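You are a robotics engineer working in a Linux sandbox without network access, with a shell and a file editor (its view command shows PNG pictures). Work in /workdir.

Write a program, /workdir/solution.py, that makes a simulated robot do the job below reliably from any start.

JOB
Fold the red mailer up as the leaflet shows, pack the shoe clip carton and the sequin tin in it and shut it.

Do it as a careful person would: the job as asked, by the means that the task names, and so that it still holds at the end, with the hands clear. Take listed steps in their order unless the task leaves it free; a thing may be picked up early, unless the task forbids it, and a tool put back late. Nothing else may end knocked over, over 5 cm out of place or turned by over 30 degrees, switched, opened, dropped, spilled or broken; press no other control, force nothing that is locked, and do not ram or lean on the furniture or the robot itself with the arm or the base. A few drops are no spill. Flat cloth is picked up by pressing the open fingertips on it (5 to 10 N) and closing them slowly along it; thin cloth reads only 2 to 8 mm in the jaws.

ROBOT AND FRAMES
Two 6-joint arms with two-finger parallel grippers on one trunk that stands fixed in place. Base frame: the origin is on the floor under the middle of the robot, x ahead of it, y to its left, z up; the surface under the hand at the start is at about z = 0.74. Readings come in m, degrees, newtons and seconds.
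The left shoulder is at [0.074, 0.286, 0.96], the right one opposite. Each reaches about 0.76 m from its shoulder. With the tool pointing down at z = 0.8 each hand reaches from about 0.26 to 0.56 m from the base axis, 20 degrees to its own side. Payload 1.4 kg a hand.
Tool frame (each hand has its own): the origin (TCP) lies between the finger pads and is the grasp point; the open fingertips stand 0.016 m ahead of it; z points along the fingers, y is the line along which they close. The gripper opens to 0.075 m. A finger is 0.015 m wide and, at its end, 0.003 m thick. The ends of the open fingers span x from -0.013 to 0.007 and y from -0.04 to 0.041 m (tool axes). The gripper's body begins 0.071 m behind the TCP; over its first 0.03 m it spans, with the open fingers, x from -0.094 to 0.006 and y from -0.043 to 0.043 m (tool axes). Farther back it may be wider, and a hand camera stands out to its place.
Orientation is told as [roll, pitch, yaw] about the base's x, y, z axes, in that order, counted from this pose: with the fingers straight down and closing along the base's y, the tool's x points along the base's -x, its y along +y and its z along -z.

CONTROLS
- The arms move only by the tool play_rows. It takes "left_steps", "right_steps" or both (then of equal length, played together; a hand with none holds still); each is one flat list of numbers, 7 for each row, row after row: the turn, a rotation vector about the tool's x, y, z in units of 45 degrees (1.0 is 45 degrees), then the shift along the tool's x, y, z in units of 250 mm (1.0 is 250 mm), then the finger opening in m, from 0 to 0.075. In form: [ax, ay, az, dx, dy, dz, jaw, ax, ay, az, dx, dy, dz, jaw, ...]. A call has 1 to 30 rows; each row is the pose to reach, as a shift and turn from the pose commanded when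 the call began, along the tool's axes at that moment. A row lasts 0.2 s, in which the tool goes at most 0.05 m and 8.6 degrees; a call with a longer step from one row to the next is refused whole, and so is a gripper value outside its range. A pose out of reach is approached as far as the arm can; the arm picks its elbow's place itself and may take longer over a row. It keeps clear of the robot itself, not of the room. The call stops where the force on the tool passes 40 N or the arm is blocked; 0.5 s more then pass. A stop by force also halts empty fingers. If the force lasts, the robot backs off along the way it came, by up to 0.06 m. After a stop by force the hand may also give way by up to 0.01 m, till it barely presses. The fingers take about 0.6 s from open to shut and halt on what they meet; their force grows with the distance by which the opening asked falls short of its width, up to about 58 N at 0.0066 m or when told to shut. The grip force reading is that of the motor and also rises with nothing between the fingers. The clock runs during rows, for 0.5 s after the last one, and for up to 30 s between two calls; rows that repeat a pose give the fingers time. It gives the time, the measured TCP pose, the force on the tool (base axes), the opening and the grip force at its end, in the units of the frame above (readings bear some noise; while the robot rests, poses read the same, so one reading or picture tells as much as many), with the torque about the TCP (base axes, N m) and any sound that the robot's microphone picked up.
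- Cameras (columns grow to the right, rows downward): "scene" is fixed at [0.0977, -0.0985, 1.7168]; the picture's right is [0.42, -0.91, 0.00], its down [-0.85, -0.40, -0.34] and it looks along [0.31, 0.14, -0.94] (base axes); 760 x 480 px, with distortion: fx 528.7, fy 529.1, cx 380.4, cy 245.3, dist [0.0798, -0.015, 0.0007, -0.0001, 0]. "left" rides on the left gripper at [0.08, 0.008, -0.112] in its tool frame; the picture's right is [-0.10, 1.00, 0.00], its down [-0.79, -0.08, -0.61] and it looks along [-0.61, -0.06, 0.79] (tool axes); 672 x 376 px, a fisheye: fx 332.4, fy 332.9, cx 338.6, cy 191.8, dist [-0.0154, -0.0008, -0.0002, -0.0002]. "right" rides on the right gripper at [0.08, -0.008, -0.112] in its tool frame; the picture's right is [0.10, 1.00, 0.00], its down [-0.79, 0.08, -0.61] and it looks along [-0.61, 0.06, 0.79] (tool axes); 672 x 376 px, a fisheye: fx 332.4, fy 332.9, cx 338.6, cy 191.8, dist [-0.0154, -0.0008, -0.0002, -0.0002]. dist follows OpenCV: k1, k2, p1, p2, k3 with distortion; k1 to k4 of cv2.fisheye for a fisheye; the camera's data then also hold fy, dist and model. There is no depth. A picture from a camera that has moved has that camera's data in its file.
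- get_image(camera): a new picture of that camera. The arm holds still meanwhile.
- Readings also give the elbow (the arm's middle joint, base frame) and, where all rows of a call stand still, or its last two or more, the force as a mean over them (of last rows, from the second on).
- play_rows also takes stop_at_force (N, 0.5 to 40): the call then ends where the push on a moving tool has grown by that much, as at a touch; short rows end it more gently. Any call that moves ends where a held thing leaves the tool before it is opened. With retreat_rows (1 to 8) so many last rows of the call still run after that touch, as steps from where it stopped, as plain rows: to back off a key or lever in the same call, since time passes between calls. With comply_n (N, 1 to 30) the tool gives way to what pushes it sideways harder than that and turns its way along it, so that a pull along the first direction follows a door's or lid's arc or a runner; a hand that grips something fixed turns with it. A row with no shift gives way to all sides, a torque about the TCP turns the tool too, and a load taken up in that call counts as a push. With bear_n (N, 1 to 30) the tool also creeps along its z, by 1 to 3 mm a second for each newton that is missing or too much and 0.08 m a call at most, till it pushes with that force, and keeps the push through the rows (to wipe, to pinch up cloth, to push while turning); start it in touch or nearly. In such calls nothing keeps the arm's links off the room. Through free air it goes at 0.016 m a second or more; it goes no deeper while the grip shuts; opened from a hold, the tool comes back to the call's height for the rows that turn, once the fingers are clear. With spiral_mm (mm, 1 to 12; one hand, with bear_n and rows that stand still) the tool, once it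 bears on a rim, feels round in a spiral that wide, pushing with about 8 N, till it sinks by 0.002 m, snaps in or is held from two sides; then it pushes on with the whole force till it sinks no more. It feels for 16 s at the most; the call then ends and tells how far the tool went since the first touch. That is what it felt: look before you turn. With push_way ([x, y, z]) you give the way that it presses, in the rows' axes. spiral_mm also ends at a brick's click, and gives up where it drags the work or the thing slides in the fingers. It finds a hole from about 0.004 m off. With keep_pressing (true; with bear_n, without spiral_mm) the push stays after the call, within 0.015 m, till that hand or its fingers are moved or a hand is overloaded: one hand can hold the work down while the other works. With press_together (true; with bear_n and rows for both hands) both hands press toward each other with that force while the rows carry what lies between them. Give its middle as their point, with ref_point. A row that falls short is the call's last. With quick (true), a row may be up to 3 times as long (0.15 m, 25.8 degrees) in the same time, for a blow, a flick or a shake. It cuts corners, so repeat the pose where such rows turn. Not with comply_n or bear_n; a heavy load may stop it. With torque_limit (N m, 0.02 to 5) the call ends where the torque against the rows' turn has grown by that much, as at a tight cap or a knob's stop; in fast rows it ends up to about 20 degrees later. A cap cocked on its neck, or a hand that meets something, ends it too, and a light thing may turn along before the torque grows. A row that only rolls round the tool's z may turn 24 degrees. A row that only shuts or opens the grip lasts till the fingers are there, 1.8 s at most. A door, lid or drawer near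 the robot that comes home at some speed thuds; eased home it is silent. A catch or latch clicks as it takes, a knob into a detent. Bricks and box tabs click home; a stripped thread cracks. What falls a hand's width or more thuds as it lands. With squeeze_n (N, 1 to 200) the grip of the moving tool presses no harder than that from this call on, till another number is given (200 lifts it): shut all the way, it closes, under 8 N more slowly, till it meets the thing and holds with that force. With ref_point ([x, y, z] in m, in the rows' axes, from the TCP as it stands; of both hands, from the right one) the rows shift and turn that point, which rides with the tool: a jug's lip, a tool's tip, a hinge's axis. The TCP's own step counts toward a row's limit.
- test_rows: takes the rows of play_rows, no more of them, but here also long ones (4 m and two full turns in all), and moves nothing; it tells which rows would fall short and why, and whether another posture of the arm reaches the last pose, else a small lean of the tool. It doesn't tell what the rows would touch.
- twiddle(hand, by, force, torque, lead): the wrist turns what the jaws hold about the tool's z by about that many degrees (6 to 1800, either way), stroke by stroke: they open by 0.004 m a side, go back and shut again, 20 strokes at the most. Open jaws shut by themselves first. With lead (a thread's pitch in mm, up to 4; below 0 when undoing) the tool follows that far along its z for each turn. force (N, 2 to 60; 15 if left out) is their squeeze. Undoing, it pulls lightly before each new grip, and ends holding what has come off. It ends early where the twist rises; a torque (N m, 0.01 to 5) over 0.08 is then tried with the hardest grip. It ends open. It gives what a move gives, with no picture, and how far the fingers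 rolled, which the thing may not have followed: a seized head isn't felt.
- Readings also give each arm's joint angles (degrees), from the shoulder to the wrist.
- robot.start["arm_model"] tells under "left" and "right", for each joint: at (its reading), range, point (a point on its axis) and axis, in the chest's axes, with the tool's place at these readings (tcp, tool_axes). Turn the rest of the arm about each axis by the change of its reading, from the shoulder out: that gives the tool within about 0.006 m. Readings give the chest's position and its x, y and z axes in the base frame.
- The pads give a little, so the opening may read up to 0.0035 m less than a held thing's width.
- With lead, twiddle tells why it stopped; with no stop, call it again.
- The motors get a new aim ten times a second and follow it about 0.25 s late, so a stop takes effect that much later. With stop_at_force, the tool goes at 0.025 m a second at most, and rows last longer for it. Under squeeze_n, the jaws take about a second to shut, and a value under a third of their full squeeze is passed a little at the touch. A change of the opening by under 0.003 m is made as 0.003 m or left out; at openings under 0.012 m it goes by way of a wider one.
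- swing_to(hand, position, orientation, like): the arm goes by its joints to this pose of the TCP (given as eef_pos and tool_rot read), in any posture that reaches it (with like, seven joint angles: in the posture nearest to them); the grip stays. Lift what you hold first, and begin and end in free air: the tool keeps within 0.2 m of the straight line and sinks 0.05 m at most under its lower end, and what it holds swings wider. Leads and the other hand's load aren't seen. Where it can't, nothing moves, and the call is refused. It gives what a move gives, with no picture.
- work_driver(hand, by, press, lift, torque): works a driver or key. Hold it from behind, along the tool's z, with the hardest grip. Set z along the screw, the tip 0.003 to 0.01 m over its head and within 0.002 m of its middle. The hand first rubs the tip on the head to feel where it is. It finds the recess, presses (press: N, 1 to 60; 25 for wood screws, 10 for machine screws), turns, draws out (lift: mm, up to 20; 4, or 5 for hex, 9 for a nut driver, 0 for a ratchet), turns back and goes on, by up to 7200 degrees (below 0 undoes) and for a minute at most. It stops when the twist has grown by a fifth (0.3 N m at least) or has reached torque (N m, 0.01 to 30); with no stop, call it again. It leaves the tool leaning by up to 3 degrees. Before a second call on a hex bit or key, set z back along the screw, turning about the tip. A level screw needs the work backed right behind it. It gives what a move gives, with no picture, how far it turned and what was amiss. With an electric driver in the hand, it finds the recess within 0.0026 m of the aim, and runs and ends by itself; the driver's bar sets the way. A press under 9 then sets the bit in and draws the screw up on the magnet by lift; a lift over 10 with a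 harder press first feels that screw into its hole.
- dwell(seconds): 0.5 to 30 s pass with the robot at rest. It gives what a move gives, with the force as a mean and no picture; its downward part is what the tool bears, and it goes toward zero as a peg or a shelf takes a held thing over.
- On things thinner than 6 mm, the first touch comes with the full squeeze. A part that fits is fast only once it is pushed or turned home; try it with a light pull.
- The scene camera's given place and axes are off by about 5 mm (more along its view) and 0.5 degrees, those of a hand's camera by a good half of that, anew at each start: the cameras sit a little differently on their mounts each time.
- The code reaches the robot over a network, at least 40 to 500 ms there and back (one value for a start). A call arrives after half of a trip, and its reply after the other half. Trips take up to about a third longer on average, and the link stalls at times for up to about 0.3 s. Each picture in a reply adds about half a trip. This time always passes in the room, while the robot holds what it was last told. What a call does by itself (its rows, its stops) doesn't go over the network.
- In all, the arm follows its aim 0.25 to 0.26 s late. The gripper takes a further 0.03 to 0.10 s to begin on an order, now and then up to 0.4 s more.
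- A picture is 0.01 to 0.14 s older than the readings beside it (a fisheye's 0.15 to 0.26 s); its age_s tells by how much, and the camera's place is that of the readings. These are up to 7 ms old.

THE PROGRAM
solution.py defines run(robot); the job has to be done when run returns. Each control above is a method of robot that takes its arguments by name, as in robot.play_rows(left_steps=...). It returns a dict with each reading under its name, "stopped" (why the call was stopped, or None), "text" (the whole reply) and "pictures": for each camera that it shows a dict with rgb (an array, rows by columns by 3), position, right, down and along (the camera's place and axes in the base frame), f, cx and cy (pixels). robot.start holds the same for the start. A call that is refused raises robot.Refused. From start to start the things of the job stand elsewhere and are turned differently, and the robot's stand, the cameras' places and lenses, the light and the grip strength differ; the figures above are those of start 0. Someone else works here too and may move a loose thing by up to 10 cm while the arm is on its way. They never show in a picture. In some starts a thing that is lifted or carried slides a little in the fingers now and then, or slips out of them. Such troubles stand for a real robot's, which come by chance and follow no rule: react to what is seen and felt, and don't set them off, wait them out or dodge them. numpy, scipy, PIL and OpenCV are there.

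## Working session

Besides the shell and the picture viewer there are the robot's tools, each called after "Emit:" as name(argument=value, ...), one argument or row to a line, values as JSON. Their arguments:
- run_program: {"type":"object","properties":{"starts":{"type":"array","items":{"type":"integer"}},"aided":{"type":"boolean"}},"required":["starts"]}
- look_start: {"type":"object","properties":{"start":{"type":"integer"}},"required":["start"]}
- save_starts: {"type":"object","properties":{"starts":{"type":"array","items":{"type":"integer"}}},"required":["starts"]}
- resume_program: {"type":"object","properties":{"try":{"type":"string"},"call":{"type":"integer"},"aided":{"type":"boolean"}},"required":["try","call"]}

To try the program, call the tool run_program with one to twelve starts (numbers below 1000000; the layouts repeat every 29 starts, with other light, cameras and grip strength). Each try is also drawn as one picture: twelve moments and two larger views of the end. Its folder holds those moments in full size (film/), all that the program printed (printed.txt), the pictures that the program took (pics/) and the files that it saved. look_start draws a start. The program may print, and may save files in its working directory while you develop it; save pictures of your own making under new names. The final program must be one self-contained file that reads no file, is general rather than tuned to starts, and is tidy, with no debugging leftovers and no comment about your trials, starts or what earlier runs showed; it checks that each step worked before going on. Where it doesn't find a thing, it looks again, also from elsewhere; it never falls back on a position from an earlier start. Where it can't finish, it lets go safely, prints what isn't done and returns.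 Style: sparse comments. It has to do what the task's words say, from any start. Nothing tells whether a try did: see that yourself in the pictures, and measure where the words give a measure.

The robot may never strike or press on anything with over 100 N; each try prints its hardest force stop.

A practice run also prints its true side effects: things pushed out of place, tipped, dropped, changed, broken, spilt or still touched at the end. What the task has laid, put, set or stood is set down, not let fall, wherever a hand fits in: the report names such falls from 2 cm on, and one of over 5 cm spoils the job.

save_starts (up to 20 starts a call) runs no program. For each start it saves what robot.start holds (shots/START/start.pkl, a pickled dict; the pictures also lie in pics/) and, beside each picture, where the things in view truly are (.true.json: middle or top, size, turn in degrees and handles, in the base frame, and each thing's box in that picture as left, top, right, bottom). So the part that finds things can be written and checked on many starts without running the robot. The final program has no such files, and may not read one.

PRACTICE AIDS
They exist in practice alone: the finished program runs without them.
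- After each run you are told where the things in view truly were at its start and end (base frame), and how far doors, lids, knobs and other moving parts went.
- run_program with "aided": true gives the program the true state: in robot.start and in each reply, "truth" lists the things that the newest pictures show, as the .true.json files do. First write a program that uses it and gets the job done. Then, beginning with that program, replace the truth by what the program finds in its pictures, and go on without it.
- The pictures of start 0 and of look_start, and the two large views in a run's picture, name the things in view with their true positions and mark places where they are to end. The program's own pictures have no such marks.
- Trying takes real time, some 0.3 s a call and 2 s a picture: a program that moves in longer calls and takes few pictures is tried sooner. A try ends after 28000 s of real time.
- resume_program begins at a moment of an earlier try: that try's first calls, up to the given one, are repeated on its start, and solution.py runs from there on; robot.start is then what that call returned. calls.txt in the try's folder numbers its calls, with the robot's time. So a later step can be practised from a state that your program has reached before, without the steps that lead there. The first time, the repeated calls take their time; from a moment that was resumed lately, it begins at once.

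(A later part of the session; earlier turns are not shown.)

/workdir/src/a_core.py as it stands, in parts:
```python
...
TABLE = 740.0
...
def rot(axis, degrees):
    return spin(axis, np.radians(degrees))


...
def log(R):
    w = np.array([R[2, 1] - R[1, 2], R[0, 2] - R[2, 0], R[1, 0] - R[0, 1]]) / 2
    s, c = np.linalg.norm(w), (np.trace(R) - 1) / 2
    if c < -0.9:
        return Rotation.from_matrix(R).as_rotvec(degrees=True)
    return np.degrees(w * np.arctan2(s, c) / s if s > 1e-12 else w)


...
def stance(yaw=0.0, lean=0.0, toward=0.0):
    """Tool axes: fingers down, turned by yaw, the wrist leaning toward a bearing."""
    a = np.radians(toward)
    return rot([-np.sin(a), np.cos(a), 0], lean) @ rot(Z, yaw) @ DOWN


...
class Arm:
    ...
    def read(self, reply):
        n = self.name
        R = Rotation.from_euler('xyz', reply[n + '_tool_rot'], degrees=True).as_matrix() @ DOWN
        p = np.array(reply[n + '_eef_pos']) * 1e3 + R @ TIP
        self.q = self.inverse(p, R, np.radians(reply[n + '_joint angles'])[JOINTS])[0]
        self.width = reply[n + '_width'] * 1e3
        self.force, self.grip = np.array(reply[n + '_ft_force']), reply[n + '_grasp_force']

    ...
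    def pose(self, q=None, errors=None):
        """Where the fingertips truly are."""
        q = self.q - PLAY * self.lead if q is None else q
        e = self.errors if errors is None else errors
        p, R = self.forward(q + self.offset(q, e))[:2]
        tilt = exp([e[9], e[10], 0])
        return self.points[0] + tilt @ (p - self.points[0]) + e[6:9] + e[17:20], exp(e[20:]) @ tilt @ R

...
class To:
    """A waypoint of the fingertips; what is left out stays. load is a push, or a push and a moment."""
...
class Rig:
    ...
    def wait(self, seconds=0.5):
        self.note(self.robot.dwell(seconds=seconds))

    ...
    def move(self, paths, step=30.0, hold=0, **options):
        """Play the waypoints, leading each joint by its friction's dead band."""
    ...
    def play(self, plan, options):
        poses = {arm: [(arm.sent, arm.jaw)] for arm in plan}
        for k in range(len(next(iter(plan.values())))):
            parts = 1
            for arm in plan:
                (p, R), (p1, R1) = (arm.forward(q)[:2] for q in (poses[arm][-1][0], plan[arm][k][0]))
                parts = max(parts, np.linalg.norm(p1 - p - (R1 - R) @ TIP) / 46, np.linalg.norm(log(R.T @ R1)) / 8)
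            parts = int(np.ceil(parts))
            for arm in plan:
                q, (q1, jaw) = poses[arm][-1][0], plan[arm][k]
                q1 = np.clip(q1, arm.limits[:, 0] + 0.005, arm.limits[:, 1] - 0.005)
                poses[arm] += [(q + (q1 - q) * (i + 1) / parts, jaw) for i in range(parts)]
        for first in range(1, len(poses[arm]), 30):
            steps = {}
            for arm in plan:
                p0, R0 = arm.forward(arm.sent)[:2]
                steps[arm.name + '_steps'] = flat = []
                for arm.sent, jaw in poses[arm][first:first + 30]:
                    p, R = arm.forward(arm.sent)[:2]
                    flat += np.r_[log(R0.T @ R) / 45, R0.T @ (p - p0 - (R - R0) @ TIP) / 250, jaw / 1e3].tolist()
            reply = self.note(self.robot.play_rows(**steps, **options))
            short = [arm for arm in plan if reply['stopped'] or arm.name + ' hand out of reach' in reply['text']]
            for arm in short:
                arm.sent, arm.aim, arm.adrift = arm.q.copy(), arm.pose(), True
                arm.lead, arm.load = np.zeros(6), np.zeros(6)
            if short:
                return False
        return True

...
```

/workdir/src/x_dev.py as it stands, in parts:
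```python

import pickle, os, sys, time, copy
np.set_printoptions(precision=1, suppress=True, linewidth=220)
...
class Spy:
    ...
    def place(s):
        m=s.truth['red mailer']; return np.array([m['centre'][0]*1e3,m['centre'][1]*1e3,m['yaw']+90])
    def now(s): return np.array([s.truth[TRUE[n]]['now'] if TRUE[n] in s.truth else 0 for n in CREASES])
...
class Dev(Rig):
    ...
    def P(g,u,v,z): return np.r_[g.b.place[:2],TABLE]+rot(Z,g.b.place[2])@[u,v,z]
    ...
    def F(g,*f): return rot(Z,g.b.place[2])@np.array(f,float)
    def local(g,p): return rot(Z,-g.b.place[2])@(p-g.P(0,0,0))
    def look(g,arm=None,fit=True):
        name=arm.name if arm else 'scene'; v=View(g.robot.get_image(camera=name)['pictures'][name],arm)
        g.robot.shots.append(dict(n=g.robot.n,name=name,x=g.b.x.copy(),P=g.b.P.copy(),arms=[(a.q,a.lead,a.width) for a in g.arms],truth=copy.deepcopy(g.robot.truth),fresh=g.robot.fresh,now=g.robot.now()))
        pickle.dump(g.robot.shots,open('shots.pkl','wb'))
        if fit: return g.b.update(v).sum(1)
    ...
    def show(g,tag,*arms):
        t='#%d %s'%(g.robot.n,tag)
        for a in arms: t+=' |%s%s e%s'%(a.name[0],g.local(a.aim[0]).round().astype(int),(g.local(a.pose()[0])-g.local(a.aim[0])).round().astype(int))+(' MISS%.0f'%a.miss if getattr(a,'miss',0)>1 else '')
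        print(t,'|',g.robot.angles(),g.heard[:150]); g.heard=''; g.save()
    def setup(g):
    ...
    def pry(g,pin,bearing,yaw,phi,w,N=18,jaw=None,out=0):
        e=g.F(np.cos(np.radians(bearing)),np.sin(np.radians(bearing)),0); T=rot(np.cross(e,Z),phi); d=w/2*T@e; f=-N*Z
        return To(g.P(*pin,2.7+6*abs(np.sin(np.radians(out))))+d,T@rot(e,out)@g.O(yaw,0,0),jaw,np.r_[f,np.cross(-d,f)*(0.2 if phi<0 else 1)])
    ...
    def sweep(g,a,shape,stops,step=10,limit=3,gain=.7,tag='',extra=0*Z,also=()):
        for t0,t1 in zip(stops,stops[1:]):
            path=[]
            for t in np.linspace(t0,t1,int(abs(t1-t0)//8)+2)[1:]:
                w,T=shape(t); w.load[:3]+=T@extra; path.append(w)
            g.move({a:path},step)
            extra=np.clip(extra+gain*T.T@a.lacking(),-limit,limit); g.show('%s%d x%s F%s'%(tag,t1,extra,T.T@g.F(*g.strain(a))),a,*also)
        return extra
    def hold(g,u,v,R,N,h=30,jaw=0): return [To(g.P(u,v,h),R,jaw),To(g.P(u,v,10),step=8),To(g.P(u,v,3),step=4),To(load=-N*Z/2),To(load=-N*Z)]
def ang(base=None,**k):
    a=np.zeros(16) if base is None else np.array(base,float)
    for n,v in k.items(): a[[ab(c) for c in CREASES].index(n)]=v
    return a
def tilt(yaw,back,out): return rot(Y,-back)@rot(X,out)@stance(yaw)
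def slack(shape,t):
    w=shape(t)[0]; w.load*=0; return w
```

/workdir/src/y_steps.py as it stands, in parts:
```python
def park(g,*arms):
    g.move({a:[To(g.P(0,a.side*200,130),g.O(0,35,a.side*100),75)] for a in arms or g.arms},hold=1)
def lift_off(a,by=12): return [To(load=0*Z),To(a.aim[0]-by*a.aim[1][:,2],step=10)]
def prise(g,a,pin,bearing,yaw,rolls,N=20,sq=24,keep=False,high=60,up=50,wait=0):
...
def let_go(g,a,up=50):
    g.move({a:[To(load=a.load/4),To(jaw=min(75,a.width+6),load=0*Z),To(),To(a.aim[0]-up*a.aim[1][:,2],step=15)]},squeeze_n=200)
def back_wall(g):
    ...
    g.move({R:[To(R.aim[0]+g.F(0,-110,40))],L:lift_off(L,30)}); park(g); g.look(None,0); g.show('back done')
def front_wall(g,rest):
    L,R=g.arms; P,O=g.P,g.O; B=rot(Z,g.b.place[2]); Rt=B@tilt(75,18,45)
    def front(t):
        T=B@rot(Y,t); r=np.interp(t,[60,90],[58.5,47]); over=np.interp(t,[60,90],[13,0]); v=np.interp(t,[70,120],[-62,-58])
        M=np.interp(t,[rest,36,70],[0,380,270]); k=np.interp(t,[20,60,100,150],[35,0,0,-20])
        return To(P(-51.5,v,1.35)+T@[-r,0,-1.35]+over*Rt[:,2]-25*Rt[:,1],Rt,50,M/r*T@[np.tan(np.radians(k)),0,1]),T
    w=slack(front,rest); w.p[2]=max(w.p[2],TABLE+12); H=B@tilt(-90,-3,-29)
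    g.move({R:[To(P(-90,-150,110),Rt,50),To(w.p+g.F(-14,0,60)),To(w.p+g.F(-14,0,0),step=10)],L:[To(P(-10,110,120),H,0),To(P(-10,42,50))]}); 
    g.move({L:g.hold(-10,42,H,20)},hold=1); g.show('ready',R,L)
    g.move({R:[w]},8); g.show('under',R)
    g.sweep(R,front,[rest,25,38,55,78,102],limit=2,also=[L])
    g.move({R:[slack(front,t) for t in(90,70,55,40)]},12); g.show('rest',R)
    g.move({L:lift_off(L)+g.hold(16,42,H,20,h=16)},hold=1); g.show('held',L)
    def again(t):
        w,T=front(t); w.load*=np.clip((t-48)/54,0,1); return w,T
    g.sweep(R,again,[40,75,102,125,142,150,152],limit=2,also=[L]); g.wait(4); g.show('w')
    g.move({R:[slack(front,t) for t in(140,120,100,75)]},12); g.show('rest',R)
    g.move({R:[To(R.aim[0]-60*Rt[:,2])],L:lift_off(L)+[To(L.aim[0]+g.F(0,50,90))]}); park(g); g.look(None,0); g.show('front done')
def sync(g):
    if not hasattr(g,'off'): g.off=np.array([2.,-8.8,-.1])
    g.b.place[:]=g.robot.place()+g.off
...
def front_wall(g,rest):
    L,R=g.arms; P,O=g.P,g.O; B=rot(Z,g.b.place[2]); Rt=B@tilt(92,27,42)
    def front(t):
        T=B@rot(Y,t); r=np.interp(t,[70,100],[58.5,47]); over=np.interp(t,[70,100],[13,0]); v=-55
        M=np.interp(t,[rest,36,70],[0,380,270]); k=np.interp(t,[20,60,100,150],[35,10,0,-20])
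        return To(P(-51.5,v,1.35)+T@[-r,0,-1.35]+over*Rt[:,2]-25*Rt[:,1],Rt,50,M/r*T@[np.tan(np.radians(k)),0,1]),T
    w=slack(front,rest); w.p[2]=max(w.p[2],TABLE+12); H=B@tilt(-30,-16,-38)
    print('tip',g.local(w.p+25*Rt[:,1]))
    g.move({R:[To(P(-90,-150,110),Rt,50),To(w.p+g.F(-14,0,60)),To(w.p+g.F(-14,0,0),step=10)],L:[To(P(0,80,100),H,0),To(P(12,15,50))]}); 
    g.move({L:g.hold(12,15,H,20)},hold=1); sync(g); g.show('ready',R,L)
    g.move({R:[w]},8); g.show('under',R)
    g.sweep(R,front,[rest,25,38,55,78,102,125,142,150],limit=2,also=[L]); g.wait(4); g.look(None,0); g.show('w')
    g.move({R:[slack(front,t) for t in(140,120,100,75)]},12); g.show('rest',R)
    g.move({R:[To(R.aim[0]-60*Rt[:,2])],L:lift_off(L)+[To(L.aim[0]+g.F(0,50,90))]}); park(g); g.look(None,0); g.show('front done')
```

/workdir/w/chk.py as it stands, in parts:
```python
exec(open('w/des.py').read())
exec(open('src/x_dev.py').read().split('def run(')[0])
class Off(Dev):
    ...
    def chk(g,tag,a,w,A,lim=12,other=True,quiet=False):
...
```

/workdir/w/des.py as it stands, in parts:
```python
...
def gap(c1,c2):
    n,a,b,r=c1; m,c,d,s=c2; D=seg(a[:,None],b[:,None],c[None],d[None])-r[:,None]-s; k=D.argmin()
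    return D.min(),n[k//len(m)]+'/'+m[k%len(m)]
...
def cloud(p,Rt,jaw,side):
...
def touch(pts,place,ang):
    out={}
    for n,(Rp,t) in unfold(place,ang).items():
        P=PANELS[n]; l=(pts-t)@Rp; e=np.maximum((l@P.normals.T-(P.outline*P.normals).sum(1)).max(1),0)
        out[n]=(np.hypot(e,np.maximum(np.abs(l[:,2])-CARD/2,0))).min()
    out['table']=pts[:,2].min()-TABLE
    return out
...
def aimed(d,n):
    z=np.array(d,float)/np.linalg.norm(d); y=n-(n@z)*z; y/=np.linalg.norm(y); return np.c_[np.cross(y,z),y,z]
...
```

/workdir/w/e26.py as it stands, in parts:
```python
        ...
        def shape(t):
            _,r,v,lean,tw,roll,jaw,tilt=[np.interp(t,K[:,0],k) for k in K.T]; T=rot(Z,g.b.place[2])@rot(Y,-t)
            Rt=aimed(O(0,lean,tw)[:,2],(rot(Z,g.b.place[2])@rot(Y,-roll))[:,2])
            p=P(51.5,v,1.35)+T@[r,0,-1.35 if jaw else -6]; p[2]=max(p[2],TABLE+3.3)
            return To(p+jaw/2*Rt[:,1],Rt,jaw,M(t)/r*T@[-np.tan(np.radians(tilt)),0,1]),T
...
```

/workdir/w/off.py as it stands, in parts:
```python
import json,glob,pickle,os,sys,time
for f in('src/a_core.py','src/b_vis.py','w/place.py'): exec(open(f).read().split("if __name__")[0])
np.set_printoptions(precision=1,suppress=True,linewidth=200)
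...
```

Emit:
resume_program(
  try="runs/043_start9",
  call=38,
  aided=true,
)

```text
start 9: the program ran to its end; ended at 124 s after 26 calls; force stops 0; side effects: mailer is still touched; mailer front is still touched; picture: runs/045_start9/film.png
truly, at the start (base frame, m): red mailer middle [0.381, 0.036, 0.741], turned -85.0 degrees; shoe clip carton middle [0.395, -0.337, 0.748], turned -159.0 degrees; red mailer inside top [0.385, 0.037, 0.743], turned -85.0 degrees; sequin tin middle [0.462, 0.338, 0.748], turned -87.0 degrees; red mailer right front ear middle [0.311, -0.078, 0.741], turned to -0.0 degrees (shut 90.0, open 0.0); red mailer right outer wall middle [0.391, -0.081, 0.741], turned to -0.0 degrees (shut 90.0, open 0.0); red mailer right wall top middle [0.394, -0.114, 0.741], turned to -0.0 degrees (shut 90.0, open 0.0); red mailer front wall middle [0.301, 0.029, 0.741], turned to 0.0 degrees (shut 90.0, open 0.0); red mailer right inner wall middle [0.397, -0.146, 0.741], turned to -0.0 degrees (shut 90.0, open 0.0); red mailer right back ear middle [0.47, -0.064, 0.741], turned to 0.0 degrees (shut 90.0, open 0.0); red mailer left front ear middle [0.293, 0.137, 0.741], turned to -0.0 degrees (shut 90.0, open 0.0); red mailer left outer wall middle [0.371, 0.154, 0.741], turned to -0.0 degrees (shut 90.0, open 0.0); red mailer left wall top middle [0.368, 0.187, 0.741], turned to -0.0 degrees (shut 90.0, open 0.0); red mailer left inner wall middle [0.365, 0.219, 0.741], turned to -0.0 degrees (shut 90.0, open 0.0); red mailer back wall middle [0.462, 0.043, 0.741], turned to -0.0 degrees (shut 90.0, open 0.0); red mailer left back ear middle [0.451, 0.15, 0.741], turned to 0.0 degrees (shut 90.0, open 0.0)
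truly, at the end (base frame, m): red mailer middle [0.399, 0.03, 0.741], turned -79.0 degrees; shoe clip carton middle [0.395, -0.337, 0.748], turned -159.0 degrees; red mailer inside top [0.403, 0.03, 0.743], turned -79.0 degrees; sequin tin middle [0.462, 0.338, 0.748], turned -87.0 degrees; red mailer right front ear middle [0.341, -0.09, 0.747], turned to 0.0 degrees (shut 90.0, open 0.0); red mailer back wall middle [0.479, 0.044, 0.741], turned to 0.0 degrees (shut 90.0, open 0.0); red mailer front wall middle [0.321, 0.015, 0.747], turned to 11.7 degrees (shut 90.0, open 0.0); red mailer left outer wall middle [0.378, 0.146, 0.742], turned to 0.7 degrees (shut 90.0, open 0.0); red mailer left back ear middle [0.458, 0.15, 0.742], turned to 0.1 degrees (shut 90.0, open 0.0); red mailer right outer wall middle [0.421, -0.086, 0.742], turned to 0.6 degrees (shut 90.0, open 0.0); red mailer left wall top middle [0.372, 0.178, 0.742], turned to 0.2 degrees (shut 90.0, open 0.0); red mailer left front ear middle [0.302, 0.121, 0.747], turned to 0.3 degrees (shut 90.0, open 0.0); red mailer right wall top middle [0.427, -0.119, 0.742], turned to 0.2 degrees (shut 90.0, open 0.0); red mailer lid middle [0.557, 0.059, 0.742], turned to 0.0 degrees (shut 90.0, open 0.0); red mailer right back ear middle [0.497, -0.061, 0.742], turned to 0.0 degrees (shut 90.0, open 0.0); red mailer left lid wing middle [0.539, 0.156, 0.742], turned to 0.0 degrees (shut 90.0, open 0.0)
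truly, parts that move: red mailer right front ear turns from 90 (shut) to 0 (open) degrees: -0 at the start, -0 to -0 on the way, 0 at the end; red mailer right outer wall turns from 90 (shut) to 0 (open) degrees: -0 at the start, -0 to 0.6 on the way, 0.6 at the end; red mailer right wall top turns from 90 (shut) to 0 (open) degrees: -0 at the start, -0 to 0.2 on the way, 0.2 at the end; red mailer front wall turns from 90 (shut) to 0 (open) degrees: 0 at the start, 0 to 11.7 on the way, 11.7 at the end; red mailer right inner wall turns from 90 (shut) to 0 (open) degrees: -0 at the start, -0 to -0 on the way, -0 at the end; red mailer right back ear turns from 90 (shut) to 0 (open) degrees: 0 at the start, 0 to 0 on the way, 0 at the end; red mailer left front ear turns from 90 (shut) to 0 (open) degrees: -0 at the start, -0 to 0.3 on the way, 0.3 at the end; red mailer left outer wall turns from 90 (shut) to 0 (open) degrees: -0 at the start, -0 to 0.7 on the way, 0.7 at the end
up [-2.4  1.5 -3.6] tau [-1.03 -1.37 -1.3  -0.65  0.41 -0.12] mod [-0.22 -5.08 -0.69  0.39  0.06 -0.08] [ 37.  19. 146. -23.  64. -67.] False
anch [ 0.4 -0.5  0. ] tau [ 0.23 -0.06 -0.06 -0.06 -0.12 -0.01] mod [-0.07  0.22 -0.08 -0.12  0.02  0.02] [ 37.  19. 146. -22.  64. -67.] False
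[ 0.  0. 60.] [-1.1 -0.9 -3.5] tau [-0.11 -1.27 -1.46 -0.64 -0.01 -0.03] mod [ 0.69 -1.21 -1.73  0.2   0.13  0.09] [ 38.  11. 145. -14.  64. -66.] False
[15.  0. 60.] [-4.7 -1.5  0.6] tau [-0.69 -0.42 -1.66 -0.81  0.35 -0.2 ] mod [-0.82  1.68 -1.73  0.22 -0.16 -0.17] [ 36.  14. 142. -13.  63. -68.] False
[30.  0. 60.] [-3.8 -1.4  0.9] tau [-0.42 -0.21 -1.27 -0.64  0.18 -0.18] mod [-0.84  1.69 -1.9   0.22 -0.17 -0.15] [ 34.  16. 139. -11.  62. -69.] False
[60.  0. 60.] [-5.1 -0.7  1.8] tau [-0.92  0.05 -1.28 -0.68  0.45 -0.22] mod [-0.36  1.61 -1.28  0.09 -0.09 -0.05] [ 31.  21. 132.  -6.  60. -72.] False
[100.   0.  60.] [-5.  -0.6  1.2] tau [-1.   -0.18 -1.43 -0.8   0.47 -0.19] mod [-0.5   1.69 -1.54  0.15 -0.1  -0.07] [ 28.  26. 123.  -1.  58. -75.] False
[100.   0.  30.] [ 1.2 -1.2  1.8] tau [ 0.67  0.77  0.63  0.25 -0.12  0.05] mod [ 0.61  1.36  0.59 -0.06  0.09  0.08] [ 28.  32. 124.  -8.  59. -75.] False
[30.  0. 30.] [ 4.8  1.6 -2.3] tau [ 0.68 -0.07  1.34  0.6  -0.34  0.13] mod [ 0.53 -2.15  1.   -0.14  0.12  0.08] [ 35.  23. 140. -18.  62. -69.] False
[ 0.  0. 30.] [ 3.1  0.2 -3.1] tau [ 0.67 -0.67  0.24  0.04 -0.4   0.07] mod [ 0.66 -2.05  1.14 -0.16  0.09  0.1 ] [ 38.  19. 146. -22.  65. -66.] False
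[ 0.  0. 15.] [ 0.3 -0.8  3. ] tau [ 0.32  0.86  0.47  0.23 -0.12  0.02] mod [ 0.59  1.12  1.11 -0.26 -0.11 -0.08] [ 38.  24. 147. -26.  64. -66.] False
[10.  0. 15.] [-4.3 -0.4  2. ] tau [-0.9   0.03 -1.07 -0.44  0.47 -0.14] mod [-0.64  1.25 -1.    0.07 -0.08 -0.09] [ 37.  25. 144. -25.  63. -67.] False
[20.  0. 15.] [-4.5 -2.1  2.6] tau [-0.5  -0.05 -1.51 -0.67  0.35 -0.19] mod [-0.95  0.9  -1.48 -0.02  0.1  -0.17] [ 36.  26. 143. -23.  61. -68.] False
```

```bash
cd /workdir; python - <<'EOF'
import re
s=open('src/a_core.py').read()
s=s.replace("short = [arm for arm in plan if reply['stopped'] or arm.name + ' hand out of reach' in reply['text']]","short = [arm for arm in self.arms if reply['stopped'] or arm.name + ' hand out of reach' in reply['text']]")
open('src/a_core.py','w').write(s)
s=open('src/y_steps.py').read()
s=s.replace("To(a.aim[0]-up*a.aim[1][:,2],step=15)]},squeeze_n=200)","To(a.aim[0]-up*a.aim[1][:,2],step=15)]})")
s=s.replace("w.p[2]=max(w.p[2],TABLE+12); H=B@tilt(-30,-16,-38)","w.p[2]=max(w.p[2],TABLE+7.5-25*Rt[2,1]); H=B@tilt(-30,-16,-38)")
open('src/y_steps.py','w').write(s)
s=open('src/x_dev.py').read()
s=s.replace("g.heard[:150]); g.heard=''","re.sub('stops so far: \\d+, the hardest at \\d+ N','',g.heard)[:150]); g.heard=''").replace("import pickle,","import re, pickle,")
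open('src/x_dev.py','w').write(s)
EOF
cat > w/e33.py <<'EOF'
def run(robot):
    g=Dev(robot); L,R=g.arms; sync(g)
    park(g,R); sync(g)
    prise(g,L,(-36.5,40),180,-90,[7,14,21,28,35],wait=3); park(g,L); sync(g); g.show('prised')
    front_wall(g,g.robot.now()[0])
EOF
./mk w/e33.py 043 26
```

```text
solution.py:653: SyntaxWarning: invalid escape sequence '\d'
  print(t,'|',g.robot.angles(),re.sub('stops so far: \d+, the hardest at \d+ N','',g.heard)[:150]); g.heard=''; g.save()
```

Emit:
resume_program(
  try="runs/043_start9",
  call=26,
  aided=true,
)

```text
start 9: the program ran to its end; ended at 112 s after 28 calls; force stops 1, the hardest at 40 N; side effects: none; picture: runs/046_start9/film.png
truly, at the start (base frame, m): red mailer middle [0.381, 0.036, 0.741], turned -85.0 degrees; shoe clip carton middle [0.395, -0.337, 0.748], turned -159.0 degrees; red mailer inside top [0.385, 0.037, 0.743], turned -85.0 degrees; sequin tin middle [0.462, 0.338, 0.748], turned -87.0 degrees; red mailer right front ear middle [0.311, -0.078, 0.741], turned to -0.0 degrees (shut 90.0, open 0.0); red mailer right outer wall middle [0.391, -0.081, 0.741], turned to -0.0 degrees (shut 90.0, open 0.0); red mailer right wall top middle [0.394, -0.114, 0.741], turned to -0.0 degrees (shut 90.0, open 0.0); red mailer front wall middle [0.301, 0.029, 0.741], turned to 0.0 degrees (shut 90.0, open 0.0); red mailer right inner wall middle [0.397, -0.146, 0.741], turned to -0.0 degrees (shut 90.0, open 0.0); red mailer right back ear middle [0.47, -0.064, 0.741], turned to 0.0 degrees (shut 90.0, open 0.0); red mailer left front ear middle [0.293, 0.137, 0.741], turned to -0.0 degrees (shut 90.0, open 0.0); red mailer left outer wall middle [0.371, 0.154,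 0.741], turned to -0.0 degrees (shut 90.0, open 0.0); red mailer left wall top middle [0.368, 0.187, 0.741], turned to -0.0 degrees (shut 90.0, open 0.0); red mailer left inner wall middle [0.365, 0.219, 0.741], turned to -0.0 degrees (shut 90.0, open 0.0); red mailer back wall middle [0.462, 0.043, 0.741], turned to -0.0 degrees (shut 90.0, open 0.0); red mailer left back ear middle [0.451, 0.15, 0.741], turned to 0.0 degrees (shut 90.0, open 0.0)
truly, at the end (base frame, m): red mailer middle [0.446, 0.047, 0.742], turned -48.0 degrees; shoe clip carton middle [0.395, -0.337, 0.748], turned -159.0 degrees; red mailer inside top [0.449, 0.05, 0.743], turned -48.0 degrees; sequin tin middle [0.462, 0.338, 0.748], turned -87.0 degrees; red mailer left inner wall middle [0.323, 0.182, 0.742], turned to -0.1 degrees (shut 90.0, open 0.0); red mailer left wall top middle [0.345, 0.159, 0.742], turned to 0.1 degrees (shut 90.0, open 0.0); red mailer left outer wall middle [0.367, 0.134, 0.742], turned to 0.1 degrees (shut 90.0, open 0.0); red mailer left back ear middle [0.433, 0.18, 0.742], turned to 0.1 degrees (shut 90.0, open 0.0); red mailer right front ear middle [0.46, -0.085, 0.751], turned to 0.0 degrees (shut 90.0, open 0.0); red mailer left front ear middle [0.316, 0.074, 0.751], turned to 0.0 degrees (shut 90.0, open 0.0); red mailer left lid wing middle [0.499, 0.228, 0.742], turned to 0.3 degrees (shut 90.0, open 0.0); red mailer right inner wall middle [0.569, -0.089, 0.742], turned to -0.0 degrees (shut 90.0, open 0.0); red mailer right wall top middle [0.547, -0.065, 0.742], turned to 0.2 degrees (shut 90.0, open 0.0); red mailer right outer wall middle [0.525, -0.041, 0.742], turned to 0.0 degrees (shut 90.0, open 0.0); red mailer front wall middle [0.387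, -0.006, 0.751], turned to 19.9 degrees (shut 90.0, open 0.0); red mailer back wall middle [0.506, 0.101, 0.742], turned to -0.0 degrees (shut 90.0, open 0.0)
truly, parts that move: red mailer right front ear turns from 90 (shut) to 0 (open) degrees: -0 at the start, -0 to -0 on the way, 0 at the end; red mailer right outer wall turns from 90 (shut) to 0 (open) degrees: -0 at the start, -0 to 0.1 on the way, 0 at the end; red mailer right wall top turns from 90 (shut) to 0 (open) degrees: -0 at the start, -0 to 0.2 on the way, 0.2 at the end; red mailer front wall turns from 90 (shut) to 0 (open) degrees: 0 at the start, 0 to 40.5 on the way, 19.9 at the end; red mailer right inner wall turns from 90 (shut) to 0 (open) degrees: -0 at the start, -0 to -0 on the way, -0 at the end; red mailer right back ear turns from 90 (shut) to 0 (open) degrees: 0 at the start, 0 to 0 on the way, 0 at the end; red mailer left front ear turns from 90 (shut) to 0 (open) degrees: -0 at the start, -0 to -0 on the way, 0 at the end; red mailer left outer wall turns from 90 (shut) to 0 (open) degrees: -0 at the start, -0 to 0.8 on the way, 0.1 at the end
solution.py:653: SyntaxWarning: invalid escape sequence '\d'
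  print(t,'|',g.robot.angles(),re.sub('stops so far: \d+, the hardest at \d+ N','',g.heard)[:150]); g.heard=''; g.save()
#35 prise w59.8 55.5/20 55.5/20 53.0/24 53.0/25 52.7/24 |l[-67  40  18] e[-6  3  0] | fr=38 box(391 10 14) 
#37 prised | fr~14 box(392 10 13) 
tip [-104.3  -46.3    7.5]
#39 ready |r[-96 -46  19] e[-5 -3 -4] |l[12 15  3] e[-3  4 -5] | fr=14 box(392 10 13) 
#40 under |r[-95 -47  15] e[ 0 -1 -1] | fr=14 box(392 10 13)  stopped in row 3 (right hand): the force on the tool passed its limit at 40 N (the readings are from after the stop); the commanded pose is now the m
#41 25 x[ 2.  2. -2.] F[3.2 1.7 0.9] |r[-79 -46  28] e[ 8 -2  9] |l[ 9 16  4] e[ 3 -1  0] | fr=30 box(397 10 16) 
#42 38 x[ 2.  2. -2.] F[5.5 3.3 1.7] |r[-72 -46  40] e[18  0 16] |l[ 9 16  4] e[ 5 -3  3] | fr=40 ba=4 box(402 10 18) z4 t4 
#43 55 x[ 2.  2. -2.] F[-1.8 -0.   2.4] |r[-60 -46  52] e[ 7 -1  4] |l[ 9 16  4] e[ 6 -3  3] | fr=40 ba=5 box(402 10 19) z5 t5 
#44 78 x[ 0.2  1.5 -1.7] F[-1.5  0.3  2.1] |r[-39 -48  61] e[-10  -2  -9] |l[ 9 16  4] e[ 7 -4  4] | fr=37 ba=4 box(407 10 21) z4 t4 
#45 102 x[-1.4  1.6 -2. ] F[-1.8  1.2  2.2] |r[-21 -54  59] e[-5 -6 -8] |l[ 9 16  4] e[ 9 -5  3] | fr=38 ba=3 box(421 14 28) z4 t3 
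#46 125 x[-1.3  2.  -1.6] F[-2.3  2.3  2.7] |r[ -4 -54  52] e[-1 -7 -3] |l[ 9 16  4] e[10 -4  3] | fr=39 ba=2 box(435 26 34) z3 t2 
#47 142 x[-1.  2. -2.] F[-2.2  1.8  1.2] |r[  7 -54  43] e[ 6 -5  0] |l[ 9 16  4] e[10 -3  2] | fr=34 box(445 39 40) z2 t1 
#48 150 x[-0.4  2.  -2. ] F[-1.7  1.  -0.2] |r[ 11 -54  38] e[ 8 -4  2] |l[ 9 16  4] e[10 -2  2] | fr=31 box(449 46 42) z1 t1 
#50 w | fr=31 box(450 46 43) z2 t1 
#51 rest |r[-42 -47  60] e[-5 -2 -1] | fr=20 box(449 46 42) 
#54 front done | fr=20 box(446 47 42)
```

```bash
cd /workdir; sed -i "s/re.sub('stops so/re.sub(r'stops so/" src/x_dev.py; cat > w/e32.py <<'EOF'
def run(robot):
    g=Dev(robot); L,R=g.arms; sync(g); np.set_printoptions(precision=1)
    p=R.aim[0].copy()
    def pr(t):
        a=R; print(t,a.force,'e',g.local(a.pose()[0])-g.local(a.aim[0]),log(a.pose()[1]@a.aim[1].T),'d',np.degrees(a.sent-a.q),a.lead,np.degrees(a.q).round(),g.heard[:60]); g.heard=''
    pr('now'); g.look(R,0)
    for d in((0,0,4),(0,0,8),(0,0,12),(14,0,12),(14,0,8),(14,0,4),(14,0,0),(14,0,-3),(14,0,-6)):
        g.move({R:[To(p+g.F(*d))]},4,hold=1); pr(d)
    g.look(R,0)
EOF
./mk w/e32.py 046 39
```

```text
(no output)
```

Emit:
resume_program(
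  try="runs/046_start9",
  call=39,
  aided=true,
)

```text
start 9: the program ran to its end; ended at 97 s after 11 calls; force stops 0; side effects: mailer is still touched; picture: runs/047_start9/film.png
truly, at the start (base frame, m): red mailer middle [0.381, 0.036, 0.741], turned -85.0 degrees; shoe clip carton middle [0.395, -0.337, 0.748], turned -159.0 degrees; red mailer inside top [0.385, 0.037, 0.743], turned -85.0 degrees; sequin tin middle [0.462, 0.338, 0.748], turned -87.0 degrees; red mailer right front ear middle [0.311, -0.078, 0.741], turned to -0.0 degrees (shut 90.0, open 0.0); red mailer right outer wall middle [0.391, -0.081, 0.741], turned to -0.0 degrees (shut 90.0, open 0.0); red mailer right wall top middle [0.394, -0.114, 0.741], turned to -0.0 degrees (shut 90.0, open 0.0); red mailer front wall middle [0.301, 0.029, 0.741], turned to 0.0 degrees (shut 90.0, open 0.0); red mailer right inner wall middle [0.397, -0.146, 0.741], turned to -0.0 degrees (shut 90.0, open 0.0); red mailer right back ear middle [0.47, -0.064, 0.741], turned to 0.0 degrees (shut 90.0, open 0.0); red mailer left front ear middle [0.293, 0.137, 0.741], turned to -0.0 degrees (shut 90.0, open 0.0); red mailer left outer wall middle [0.371, 0.154, 0.741], turned to -0.0 degrees (shut 90.0, open 0.0); red mailer left wall top middle [0.368, 0.187, 0.741], turned to -0.0 degrees (shut 90.0, open 0.0); red mailer left inner wall middle [0.365, 0.219, 0.741], turned to -0.0 degrees (shut 90.0, open 0.0); red mailer back wall middle [0.462, 0.043, 0.741], turned to -0.0 degrees (shut 90.0, open 0.0); red mailer left back ear middle [0.451, 0.15, 0.741], turned to 0.0 degrees (shut 90.0, open 0.0)
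truly, at the end (base frame, m): red mailer middle [0.392, 0.01, 0.741], turned -77.0 degrees; shoe clip carton middle [0.395, -0.337, 0.748], turned -159.0 degrees; red mailer inside top [0.396, 0.011, 0.743], turned -77.0 degrees; sequin tin middle [0.462, 0.338, 0.748], turned -87.0 degrees; red mailer right front ear middle [0.34, -0.113, 0.748], turned to 0.0 degrees (shut 90.0, open 0.0); red mailer front wall middle [0.314, -0.008, 0.749], turned to 14.3 degrees (shut 90.0, open 0.0); red mailer back wall middle [0.471, 0.029, 0.741], turned to 0.0 degrees (shut 90.0, open 0.0); red mailer left outer wall middle [0.365, 0.125, 0.742], turned to 0.7 degrees (shut 90.0, open 0.0); red mailer left back ear middle [0.444, 0.133, 0.742], turned to 0.1 degrees (shut 90.0, open 0.0); red mailer right outer wall middle [0.419, -0.105, 0.742], turned to 0.1 degrees (shut 90.0, open 0.0); red mailer left front ear middle [0.29, 0.096, 0.748], turned to 0.0 degrees (shut 90.0, open 0.0); red mailer left wall top middle [0.357, 0.157, 0.742], turned to 0.1 degrees (shut 90.0, open 0.0); red mailer right wall top middle [0.427, -0.137, 0.742], turned to 0.2 degrees (shut 90.0, open 0.0); red mailer lid middle [0.548, 0.047, 0.742], turned to 0.0 degrees (shut 90.0, open 0.0); red mailer right back ear middle [0.494, -0.076, 0.742], turned to 0.0 degrees (shut 90.0, open 0.0); red mailer right inner wall middle [0.434, -0.168, 0.742], turned to -0.0 degrees (shut 90.0, open 0.0)
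truly, parts that move: red mailer right front ear turns from 90 (shut) to 0 (open) degrees: -0 at the start, -0 to -0 on the way, 0 at the end; red mailer right outer wall turns from 90 (shut) to 0 (open) degrees: -0 at the start, -0 to 0.1 on the way, 0.1 at the end; red mailer right wall top turns from 90 (shut) to 0 (open) degrees: -0 at the start, -0 to 0.2 on the way, 0.2 at the end; red mailer front wall turns from 90 (shut) to 0 (open) degrees: 0 at the start, 0 to 37.9 on the way, 14.3 at the end; red mailer right inner wall turns from 90 (shut) to 0 (open) degrees: -0 at the start, -0 to -0 on the way, -0 at the end; red mailer right back ear turns from 90 (shut) to 0 (open) degrees: 0 at the start, 0 to 0 on the way, 0 at the end; red mailer left front ear turns from 90 (shut) to 0 (open) degrees: -0 at the start, -0 to -0 on the way, 0 at the end; red mailer left outer wall turns from 90 (shut) to 0 (open) degrees: -0 at the start, -0 to 0.8 on the way, 0.7 at the end
now [-1.2 -4.8  9.3] e [-5.4 -3.  -3.7] [-0.8  0.9 -0.5] d [ 0.3  1.4  0.1 -1.2  0.3  0.3] [ 1.  1.  1. -1.  1.  1.] [ 34.  25. 151. -30.  60. -71.] 
(0, 0, 4) [-1.4  0.5 -3. ] e [1.3 1.  1.9] [ 0.2 -0.5  0. ] d [-0.6 -1.2 -0.9  1.3 -1.  -0.7] [-1. -1. -1.  1. -1. -1.] [ 34.  23. 151. -30.  60. -72.] 
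(0, 0, 8) [-1.9 -0.3 -4.1] e [0.6 0.7 0.6] [ 0.1 -0.3  0. ] d [-0.6 -1.4 -0.9  1.2 -1.  -0.8] [-1. -1. -1.  1. -1. -1.] [ 34.  22. 151. -29.  60. -72.] 
(0, 0, 12) [-1.   0.8 -4.2] e [0.5 0.6 1.1] [ 0.1 -0.3  0. ] d [-0.6 -1.2 -0.9  1.1 -0.9 -0.7] [-1. -1. -1.  1. -1. -1.] [ 34.  21. 151. -27.  60. -72.] 
(14, 0, 12) [-4.1 -0.1  2. ] e [-4.7 -0.1 -3.9] [-0.4  1.   0.5] d [-0.5  1.  -0.8 -0.1 -0.4 -0.5] [-1.  1. -1.  1. -1. -1.] [ 32.  23. 147. -24.  58. -73.] 
(14, 0, 8) [-3.6 -2.3  3. ] e [-4.2 -1.1 -4.4] [-0.5  0.9  0.2] d [ 0.4  0.9 -1.  -1.3  1.   0.9] [ 1.  1. -1. -1.  1.  1.] [ 33.  24. 147. -25.  59. -73.] 
(14, 0, 4) [-4.  -0.5  2.9] e [-2.8 -2.3 -4.1] [-0.6  0.8 -0.2] d [-0.3  1.  -0.7 -1.4  0.6  0.7] [-1.  1. -1. -1.  1.  1.] [ 32.  25. 147. -26.  59. -72.] 
(14, 0, 0) [-3.6 -6.8  7.9] e [-3.2 -1.6 -3.8] [-0.5  1.1 -0.1] d [ 0.6  1.  -0.7 -1.7 -0.6  0.6] [ 1.  1. -1. -1. -1.  1.] [ 33.  26. 147. -27.  59. -72.] 
(14, 0, -3) [ 0.8 -2.4  8.2] e [-2.1 -0.8 -0.5] [ 0.   0.5 -0.1] d [ 0.6  1.5  0.6 -1.1  1.1  0.6] [ 1.  1.  1. -1.  1.  1.] [ 33.  27. 147. -29.  59. -72.] 
(14, 0, -6) [-6.7 -7.9 13.5] e [-2.   0.2  2.4] [ 0.1  0.5 -0.1] d [ 0.4  2.2 -1.1 -1.5  1.  -1.1] [ 1.  1. -1. -1.  1. -1.] [ 33.  27. 148. -29.  59. -72.]
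```

```bash
cd /workdir; python - <<'EOF'
s=open('src/y_steps.py').read()
i=s.rindex('def front_wall')
s=s[:s.index('def front_wall')]+s[s.index('def sync'):i]+'''def front_wall(g,rest):
    L,R=g.arms; P,O=g.P,g.O; B=rot(Z,g.b.place[2]); Rt=B@tilt(92,27,42)
    def front(t):
        T=B@rot(Y,t); r=np.interp(t,[70,100],[58.5,47]); over=np.interp(t,[70,100],[13,0]); v=-55
        M=np.interp(t,[rest,36,70],[0,380,270]); k=np.interp(t,[20,60,100,150],[35,10,0,-20])
        e=P(-51.5,v,1.35)+T@[-r,0,-1.35]; over=min(over,(e[2]-TABLE-11)/-Rt[2,2])
        return To(e+over*Rt[:,2]-25*Rt[:,1],Rt,50,M/r*T@[np.tan(np.radians(k)),0,1]),T
    w=slack(front,rest); H=B@tilt(-30,-16,-38)
    g.move({R:[To(P(-90,-150,110),Rt,50),To(w.p+g.F(-12,0,60)),To(w.p+g.F(-12,0,8),step=10)],L:[To(P(0,80,100),H,0),To(P(12,15,50))]}); 
    g.move({L:g.hold(12,15,H,20)},hold=1); sync(g); w=slack(front,rest)
    g.move({R:[To(w.p+g.F(-8,0,0))]},4,hold=1); g.show('ready',R,L)
    g.move({R:[w]},4); g.show('under',R)
    g.sweep(R,front,[rest,25,38,55,78,102,125,142,150],limit=2,also=[L]); g.wait(4); g.look(None,0); g.show('w')
    g.move({R:[slack(front,t) for t in(140,120,100,75)]},12); g.show('rest',R)
    g.move({R:[To(R.aim[0]-60*Rt[:,2])],L:lift_off(L)+[To(L.aim[0]+g.F(0,50,90))]}); park(g); g.look(None,0); g.show('front done')
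'''
open('src/y_steps.py','w').write(s)
EOF
cat > w/e33.py <<'EOF'
def run(robot):
    g=Dev(robot); L,R=g.arms; sync(g)
    front_wall(g,g.robot.now()[0])
EOF
./mk w/e33.py 046 37
```

```text
(no output)
```

Emit:
resume_program(
  try="runs/046_start9",
  call=37,
  aided=true,
)

```text
start 9: the program ran to its end; ended at 114 s after 18 calls; force stops 0; side effects: none; picture: runs/048_start9/film.png
truly, at the start (base frame, m): red mailer middle [0.381, 0.036, 0.741], turned -85.0 degrees; shoe clip carton middle [0.395, -0.337, 0.748], turned -159.0 degrees; red mailer inside top [0.385, 0.037, 0.743], turned -85.0 degrees; sequin tin middle [0.462, 0.338, 0.748], turned -87.0 degrees; red mailer right front ear middle [0.311, -0.078, 0.741], turned to -0.0 degrees (shut 90.0, open 0.0); red mailer right outer wall middle [0.391, -0.081, 0.741], turned to -0.0 degrees (shut 90.0, open 0.0); red mailer right wall top middle [0.394, -0.114, 0.741], turned to -0.0 degrees (shut 90.0, open 0.0); red mailer front wall middle [0.301, 0.029, 0.741], turned to 0.0 degrees (shut 90.0, open 0.0); red mailer right inner wall middle [0.397, -0.146, 0.741], turned to -0.0 degrees (shut 90.0, open 0.0); red mailer right back ear middle [0.47, -0.064, 0.741], turned to 0.0 degrees (shut 90.0, open 0.0); red mailer left front ear middle [0.293, 0.137, 0.741], turned to -0.0 degrees (shut 90.0, open 0.0); red mailer left outer wall middle [0.371, 0.154, 0.741], turned to -0.0 degrees (shut 90.0, open 0.0); red mailer left wall top middle [0.368, 0.187, 0.741], turned to -0.0 degrees (shut 90.0, open 0.0); red mailer left inner wall middle [0.365, 0.219, 0.741], turned to -0.0 degrees (shut 90.0, open 0.0); red mailer back wall middle [0.462, 0.043, 0.741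], turned to -0.0 degrees (shut 90.0, open 0.0); red mailer left back ear middle [0.451, 0.15, 0.741], turned to 0.0 degrees (shut 90.0, open 0.0)
truly, at the end (base frame, m): red mailer middle [0.392, 0.01, 0.742], turned -76.0 degrees; shoe clip carton middle [0.395, -0.337, 0.748], turned -159.0 degrees; red mailer inside top [0.396, 0.011, 0.743], turned -76.0 degrees; sequin tin middle [0.462, 0.338, 0.748], turned -87.0 degrees; red mailer right inner wall middle [0.435, -0.167, 0.742], turned to -0.0 degrees (shut 90.0, open 0.0); red mailer left inner wall middle [0.349, 0.188, 0.742], turned to -0.1 degrees (shut 90.0, open 0.0); red mailer right wall top middle [0.428, -0.136, 0.742], turned to 0.2 degrees (shut 90.0, open 0.0); red mailer left wall top middle [0.357, 0.157, 0.742], turned to 0.1 degrees (shut 90.0, open 0.0); red mailer right front ear middle [0.361, -0.107, 0.769], turned to -11.4 degrees (shut 90.0, open 0.0); red mailer left front ear middle [0.311, 0.101, 0.769], turned to -11.4 degrees (shut 90.0, open 0.0); red mailer right outer wall middle [0.42, -0.104, 0.742], turned to 0.0 degrees (shut 90.0, open 0.0); red mailer left outer wall middle [0.364, 0.125, 0.742], turned to 0.1 degrees (shut 90.0, open 0.0); red mailer left back ear middle [0.444, 0.133, 0.742], turned to 0.1 degrees (shut 90.0, open 0.0); red mailer right back ear middle [0.495, -0.075, 0.742], turned to 0.0 degrees (shut 90.0, open 0.0); red mailer front wall middle [0.34, -0.002, 0.771], turned to 85.6 degrees (shut 90.0, open 0.0); red mailer left lid wing middle [0.525, 0.144, 0.742], turned to 0.0 degrees (shut 90.0, open 0.0)
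truly, parts that move: red mailer right front ear turns from 90 (shut) to 0 (open) degrees: -0 at the start, -26.7 to -0 on the way, -11.4 at the end; red mailer right outer wall turns from 90 (shut) to 0 (open) degrees: -0 at the start, -0 to 0.1 on the way, 0 at the end; red mailer right wall top turns from 90 (shut) to 0 (open) degrees: -0 at the start, -0 to 0.2 on the way, 0.2 at the end; red mailer front wall turns from 90 (shut) to 0 (open) degrees: 0 at the start, 0 to 146.1 on the way, 85.6 at the end; red mailer right inner wall turns from 90 (shut) to 0 (open) degrees: -0 at the start, -0 to -0 on the way, -0 at the end; red mailer right back ear turns from 90 (shut) to 0 (open) degrees: 0 at the start, 0 to 0 on the way, 0 at the end; red mailer left front ear turns from 90 (shut) to 0 (open) degrees: -0 at the start, -26.7 to -0 on the way, -11.4 at the end; red mailer left outer wall turns from 90 (shut) to 0 (open) degrees: -0 at the start, -0 to 0.8 on the way, 0.1 at the end
#40 ready |r[-93 -51  23] e[-4  0 -4] |l[12 15  3] e[-3  4 -6] | fr=14 box(392 10 13) 
#41 under |r[-85 -51  23] e[-3  1 -2] | fr=14 box(392 10 13) 
#42 25 x[ 2.  2. -2.] F[ 5.9  2.9 -0.3] |r[-79 -46  28] e[ 2 -3  4] |l[12 15  3] e[-3  4 -6] | fr=29 box(392 10 13) 
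#43 38 x[ 1.1  1.7 -2. ] F[2.8 1.3 3.4] |r[-72 -46  40] e[16  3 11] |l[12 15  3] e[-3  4 -6] | fr=56 box(392 10 13) 
#44 55 x[-1.   0.4 -2. ] F[-3.2 -1.3  3.3] |r[-60 -46  52] e[4 3 2] |l[12 15  3] e[-3  4 -6] | fr=58 box(392 10 13) 
#45 78 x[-2.  -1.  -1.7] F[ 0.1 -0.7  3.6] |r[-39 -48  61] e[-9  4 -5] |l[12 15  3] e[-3  4 -6] | fr=65 box(392 10 13) 
#46 102 x[-1.6 -1.5 -1.4] F[-0.2 -1.2  5.1] |r[-21 -54  59] e[1 5 4] |l[12 15  3] e[-2  4 -6] | fr=101 box(392 10 14) 
#47 125 x[-1.1 -0.7 -1.4] F[-0.4  0.4  6.7] |r[ -4 -54  52] e[ 6 -4  2] |l[12 15  3] e[-2  4 -6] | fr=130 box(392 10 14) 
#48 142 x[-0.8 -0.5  0.5] F[-1.6  0.9  9.9] |r[  7 -54  43] e[1 4 6] |l[12 15  3] e[-2  4 -6] | fr=139 lfe=-7 rfe=-7 box(392 10 14) 
#49 150 x[-0.8  0.1  2. ] F[-2.6  0.6 11.7] |r[ 11 -54  38] e[0 6 8] |l[12 15  3] e[-2  4 -6] | fr=143 lfe=-17 rfe=-17 box(392 10 14) 
#51 w | fr=146 lfe=-27 rfe=-27 box(392 10 14) 
#52 rest |r[-42 -47  60] e[-1  0 -1] | fr=86 lfe=-11 rfe=-11 box(392 10 14) 
#55 front done | fr=86 lfe=-11 rfe=-11 box(392 10 14)
```

```bash
cd /workdir; cat >> src/x_dev.py <<'EOF'
def hand(yaw,back=0,out=0): return rot(Y,-back)@rot(X,-out)@stance(yaw)
def own(g,a,w):
    M=np.diag([1.,a.side,1.]); B=rot(Z,g.b.place[2])@M
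    return To(None if w.p is None else g.P(0,0,0)+B@w.p,None if w.R is None else B@w.R@M,w.jaw,None if w.load is None else np.r_[B@w.load[:3],a.side*B@w.load[3:]],w.step)
def mine(g,a,p): return g.local(p)*[1,a.side,1]
def go(g,paths,*x,**k): return g.move({a:[g.own(a,w) for w in p] for a,p in paths.items()},*x,**k)
def run_along(g,a,shape,stops,step=10,limit=2,gain=.7,tag='',also=(),extra=0*Z):
    def mapped(t):
        w,T=shape(t); return g.own(a,w),rot(Z,g.b.place[2])@np.diag([1.,a.side,1.])@T
    return g.sweep(a,mapped,stops,step,limit,gain,tag,extra,also)
Dev.own,Dev.go,Dev.mine,Dev.along=own,go,mine,run_along
def V(*x): return np.array(x,float)
def press(u,v,R,N,h=30,jaw=0): return [To(V(u,v,h),R,jaw),To(V(u,v,10),step=8),To(V(u,v,3),step=4),To(load=-N*Z/2),To(load=-N*Z)]
def table(rows,t):
    K=np.array(rows,float); return [np.interp(t,K[:,0],k) for k in K.T[1:]]
def sd(x): return np.sin(np.radians(x))
def cd(x): return np.cos(np.radians(x))
EOF
cat > w/s_back.py <<'EOF'
def lift(t):
    r,v,beta,toe,jaw,M,k=table([(0,100,62,-32,-20,75,0,0),(12,101,61,-22,-22,75,380,0),(30,103,59,-4,-20,75,380,0),(45,104,58,10,-15,75,340,0),(70,104,58,21,-5,60,270,0),(90,104,58,27,3,35,270,0),(120,100,58,34,6,26,270,5),(140,98,58,38,6,24,400,12),(150,98,58,42,6,24,450,15)],t)
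    T=rot(Y,-t); R=aimed(T@[-cd(toe)*sd(beta),-cd(toe)*cd(beta),sd(toe)],-T[:,2])
    p=V(51.5,v,1.35)+T@[r,0,-1.35]; p[2]=max(p[2],3.3)
    return To(p-jaw/2*R[:,1],R,jaw,M/r*T@[-np.tan(np.radians(k)),0,1]),T
EOF
cat > w/d11.py <<'EOF'
exec(open('w/chk.py').read()); exec(open('w/s_back.py').read())
g=Off((392,10,14)); C={}
for t in(0,12,30,45,70,90,105,120,140,150):
    w=g.own(L,lift(t)[0]); r=g.chk('t%d'%t,L,w,ang(fr=86,ba=t),other=False); C[t]=g.c[L]
print(g.chk('ear',R,g.pry((36.5,-95),0,90,6,70,jaw=70),ang(fr=86),other=False)['mar'],gap(g.c[R],C[0]))
out=[]
for u in(-16,-8,0):
   for v in(20,40,58):
    for yaw in(-120,-90,-60):
     for back in(0,8,16):
      for o in(10,25,35,45):
        w=g.own(R,To(V(u,v,3),hand(yaw,back,o),0,-18*Z)); c=cloud(w.p,w.R,0,-1); c=c[(w.p-c)@w.R[:,2]>15]
        cl=min(x for k,x in touch(c,g.b.place,ang(fr=88,ba=105)).items() if k not in('base','table'))
        if cl<5: continue
        r=g.chk('',R,w,ang(),quiet=True,other=False); gp=min(gap(g.c[R],C[t])[0] for t in(0,30,70,90,105))
        if r['mar']>10 and r['defl']<17: out.append((round(min(cl,gp-8)),u,v,yaw,back,o,round(cl),round(gp),round(r['mar']),round(r['defl'])))
for u in(-16,-8,0):
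    for v in(20,40,58): print(*sorted([o for o in out if o[1:3]==(u,v)],reverse=True)[:2])
EOF
python w/d11.py
```

```text
t0         l J4:27 body 139 F14 defl 0  {'lid': 6, 'lbe': 8, 'lw': 2, 'table': 5}
t12        l J4:26 body 145 F17 defl 3  {'lid': 7, 'lw': 0}
t30        l J5:32 body 154 F17 defl 3  {'lid': 9, 'lw': 0}
t45        l J5:25 body 159 F17 defl 3  {'lid': 2, 'tu': 11, 'lw': 0}
t70        l J5:26 body 134 F17 defl 2  {'lid': 0, 'tu': 3, 'lw': 0}
t90        l J5:32 body 107 F16 defl 2  {'lid': 1, 'tu': 2, 'lw': 1}
t105       l J3:33 body 56 F16 defl 3  {'lid': 2, 'tu': 3, 'lw': 2}
t120       l J3:22 body 10 F16 defl 3  {'lid': 3, 'tu': 4, 'lw': 3}
t140       l J3:12 body -42 F22 defl 5  {'fr': 0, 'lid': 3, 'tu': 4, 'lfe': 0, 'lw': 3}
t150       l J4:1 MISS1 body -63 F23 defl 6  {'fr': 1, 'lid': 3, 'tu': 4, 'lfe': 2, 'lw': 3}
ear        r J4:41 body 218 F29 defl 6  {}
41.09849817756836 (np.float64(47.0419364678318), 'rackA/fing')
(-28, -16, 20, -90, 8, 10, 6, -20, 58, 5)
(-14, -16, 40, -90, 8, 10, 6, -6, 56, 5)
(5, -16, 58, -90, 8, 25, 5, 36, 49, 6) (4, -16, 58, -90, 8, 10, 6, 12, 54, 5)



(-32, 0, 20, -90, 16, 10, 6, -24, 58, 6)
(-16, 0, 40, -90, 16, 10, 6, -8, 56, 7)
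(4, 0, 58, -90, 16, 10, 6, 12, 54, 7)
```

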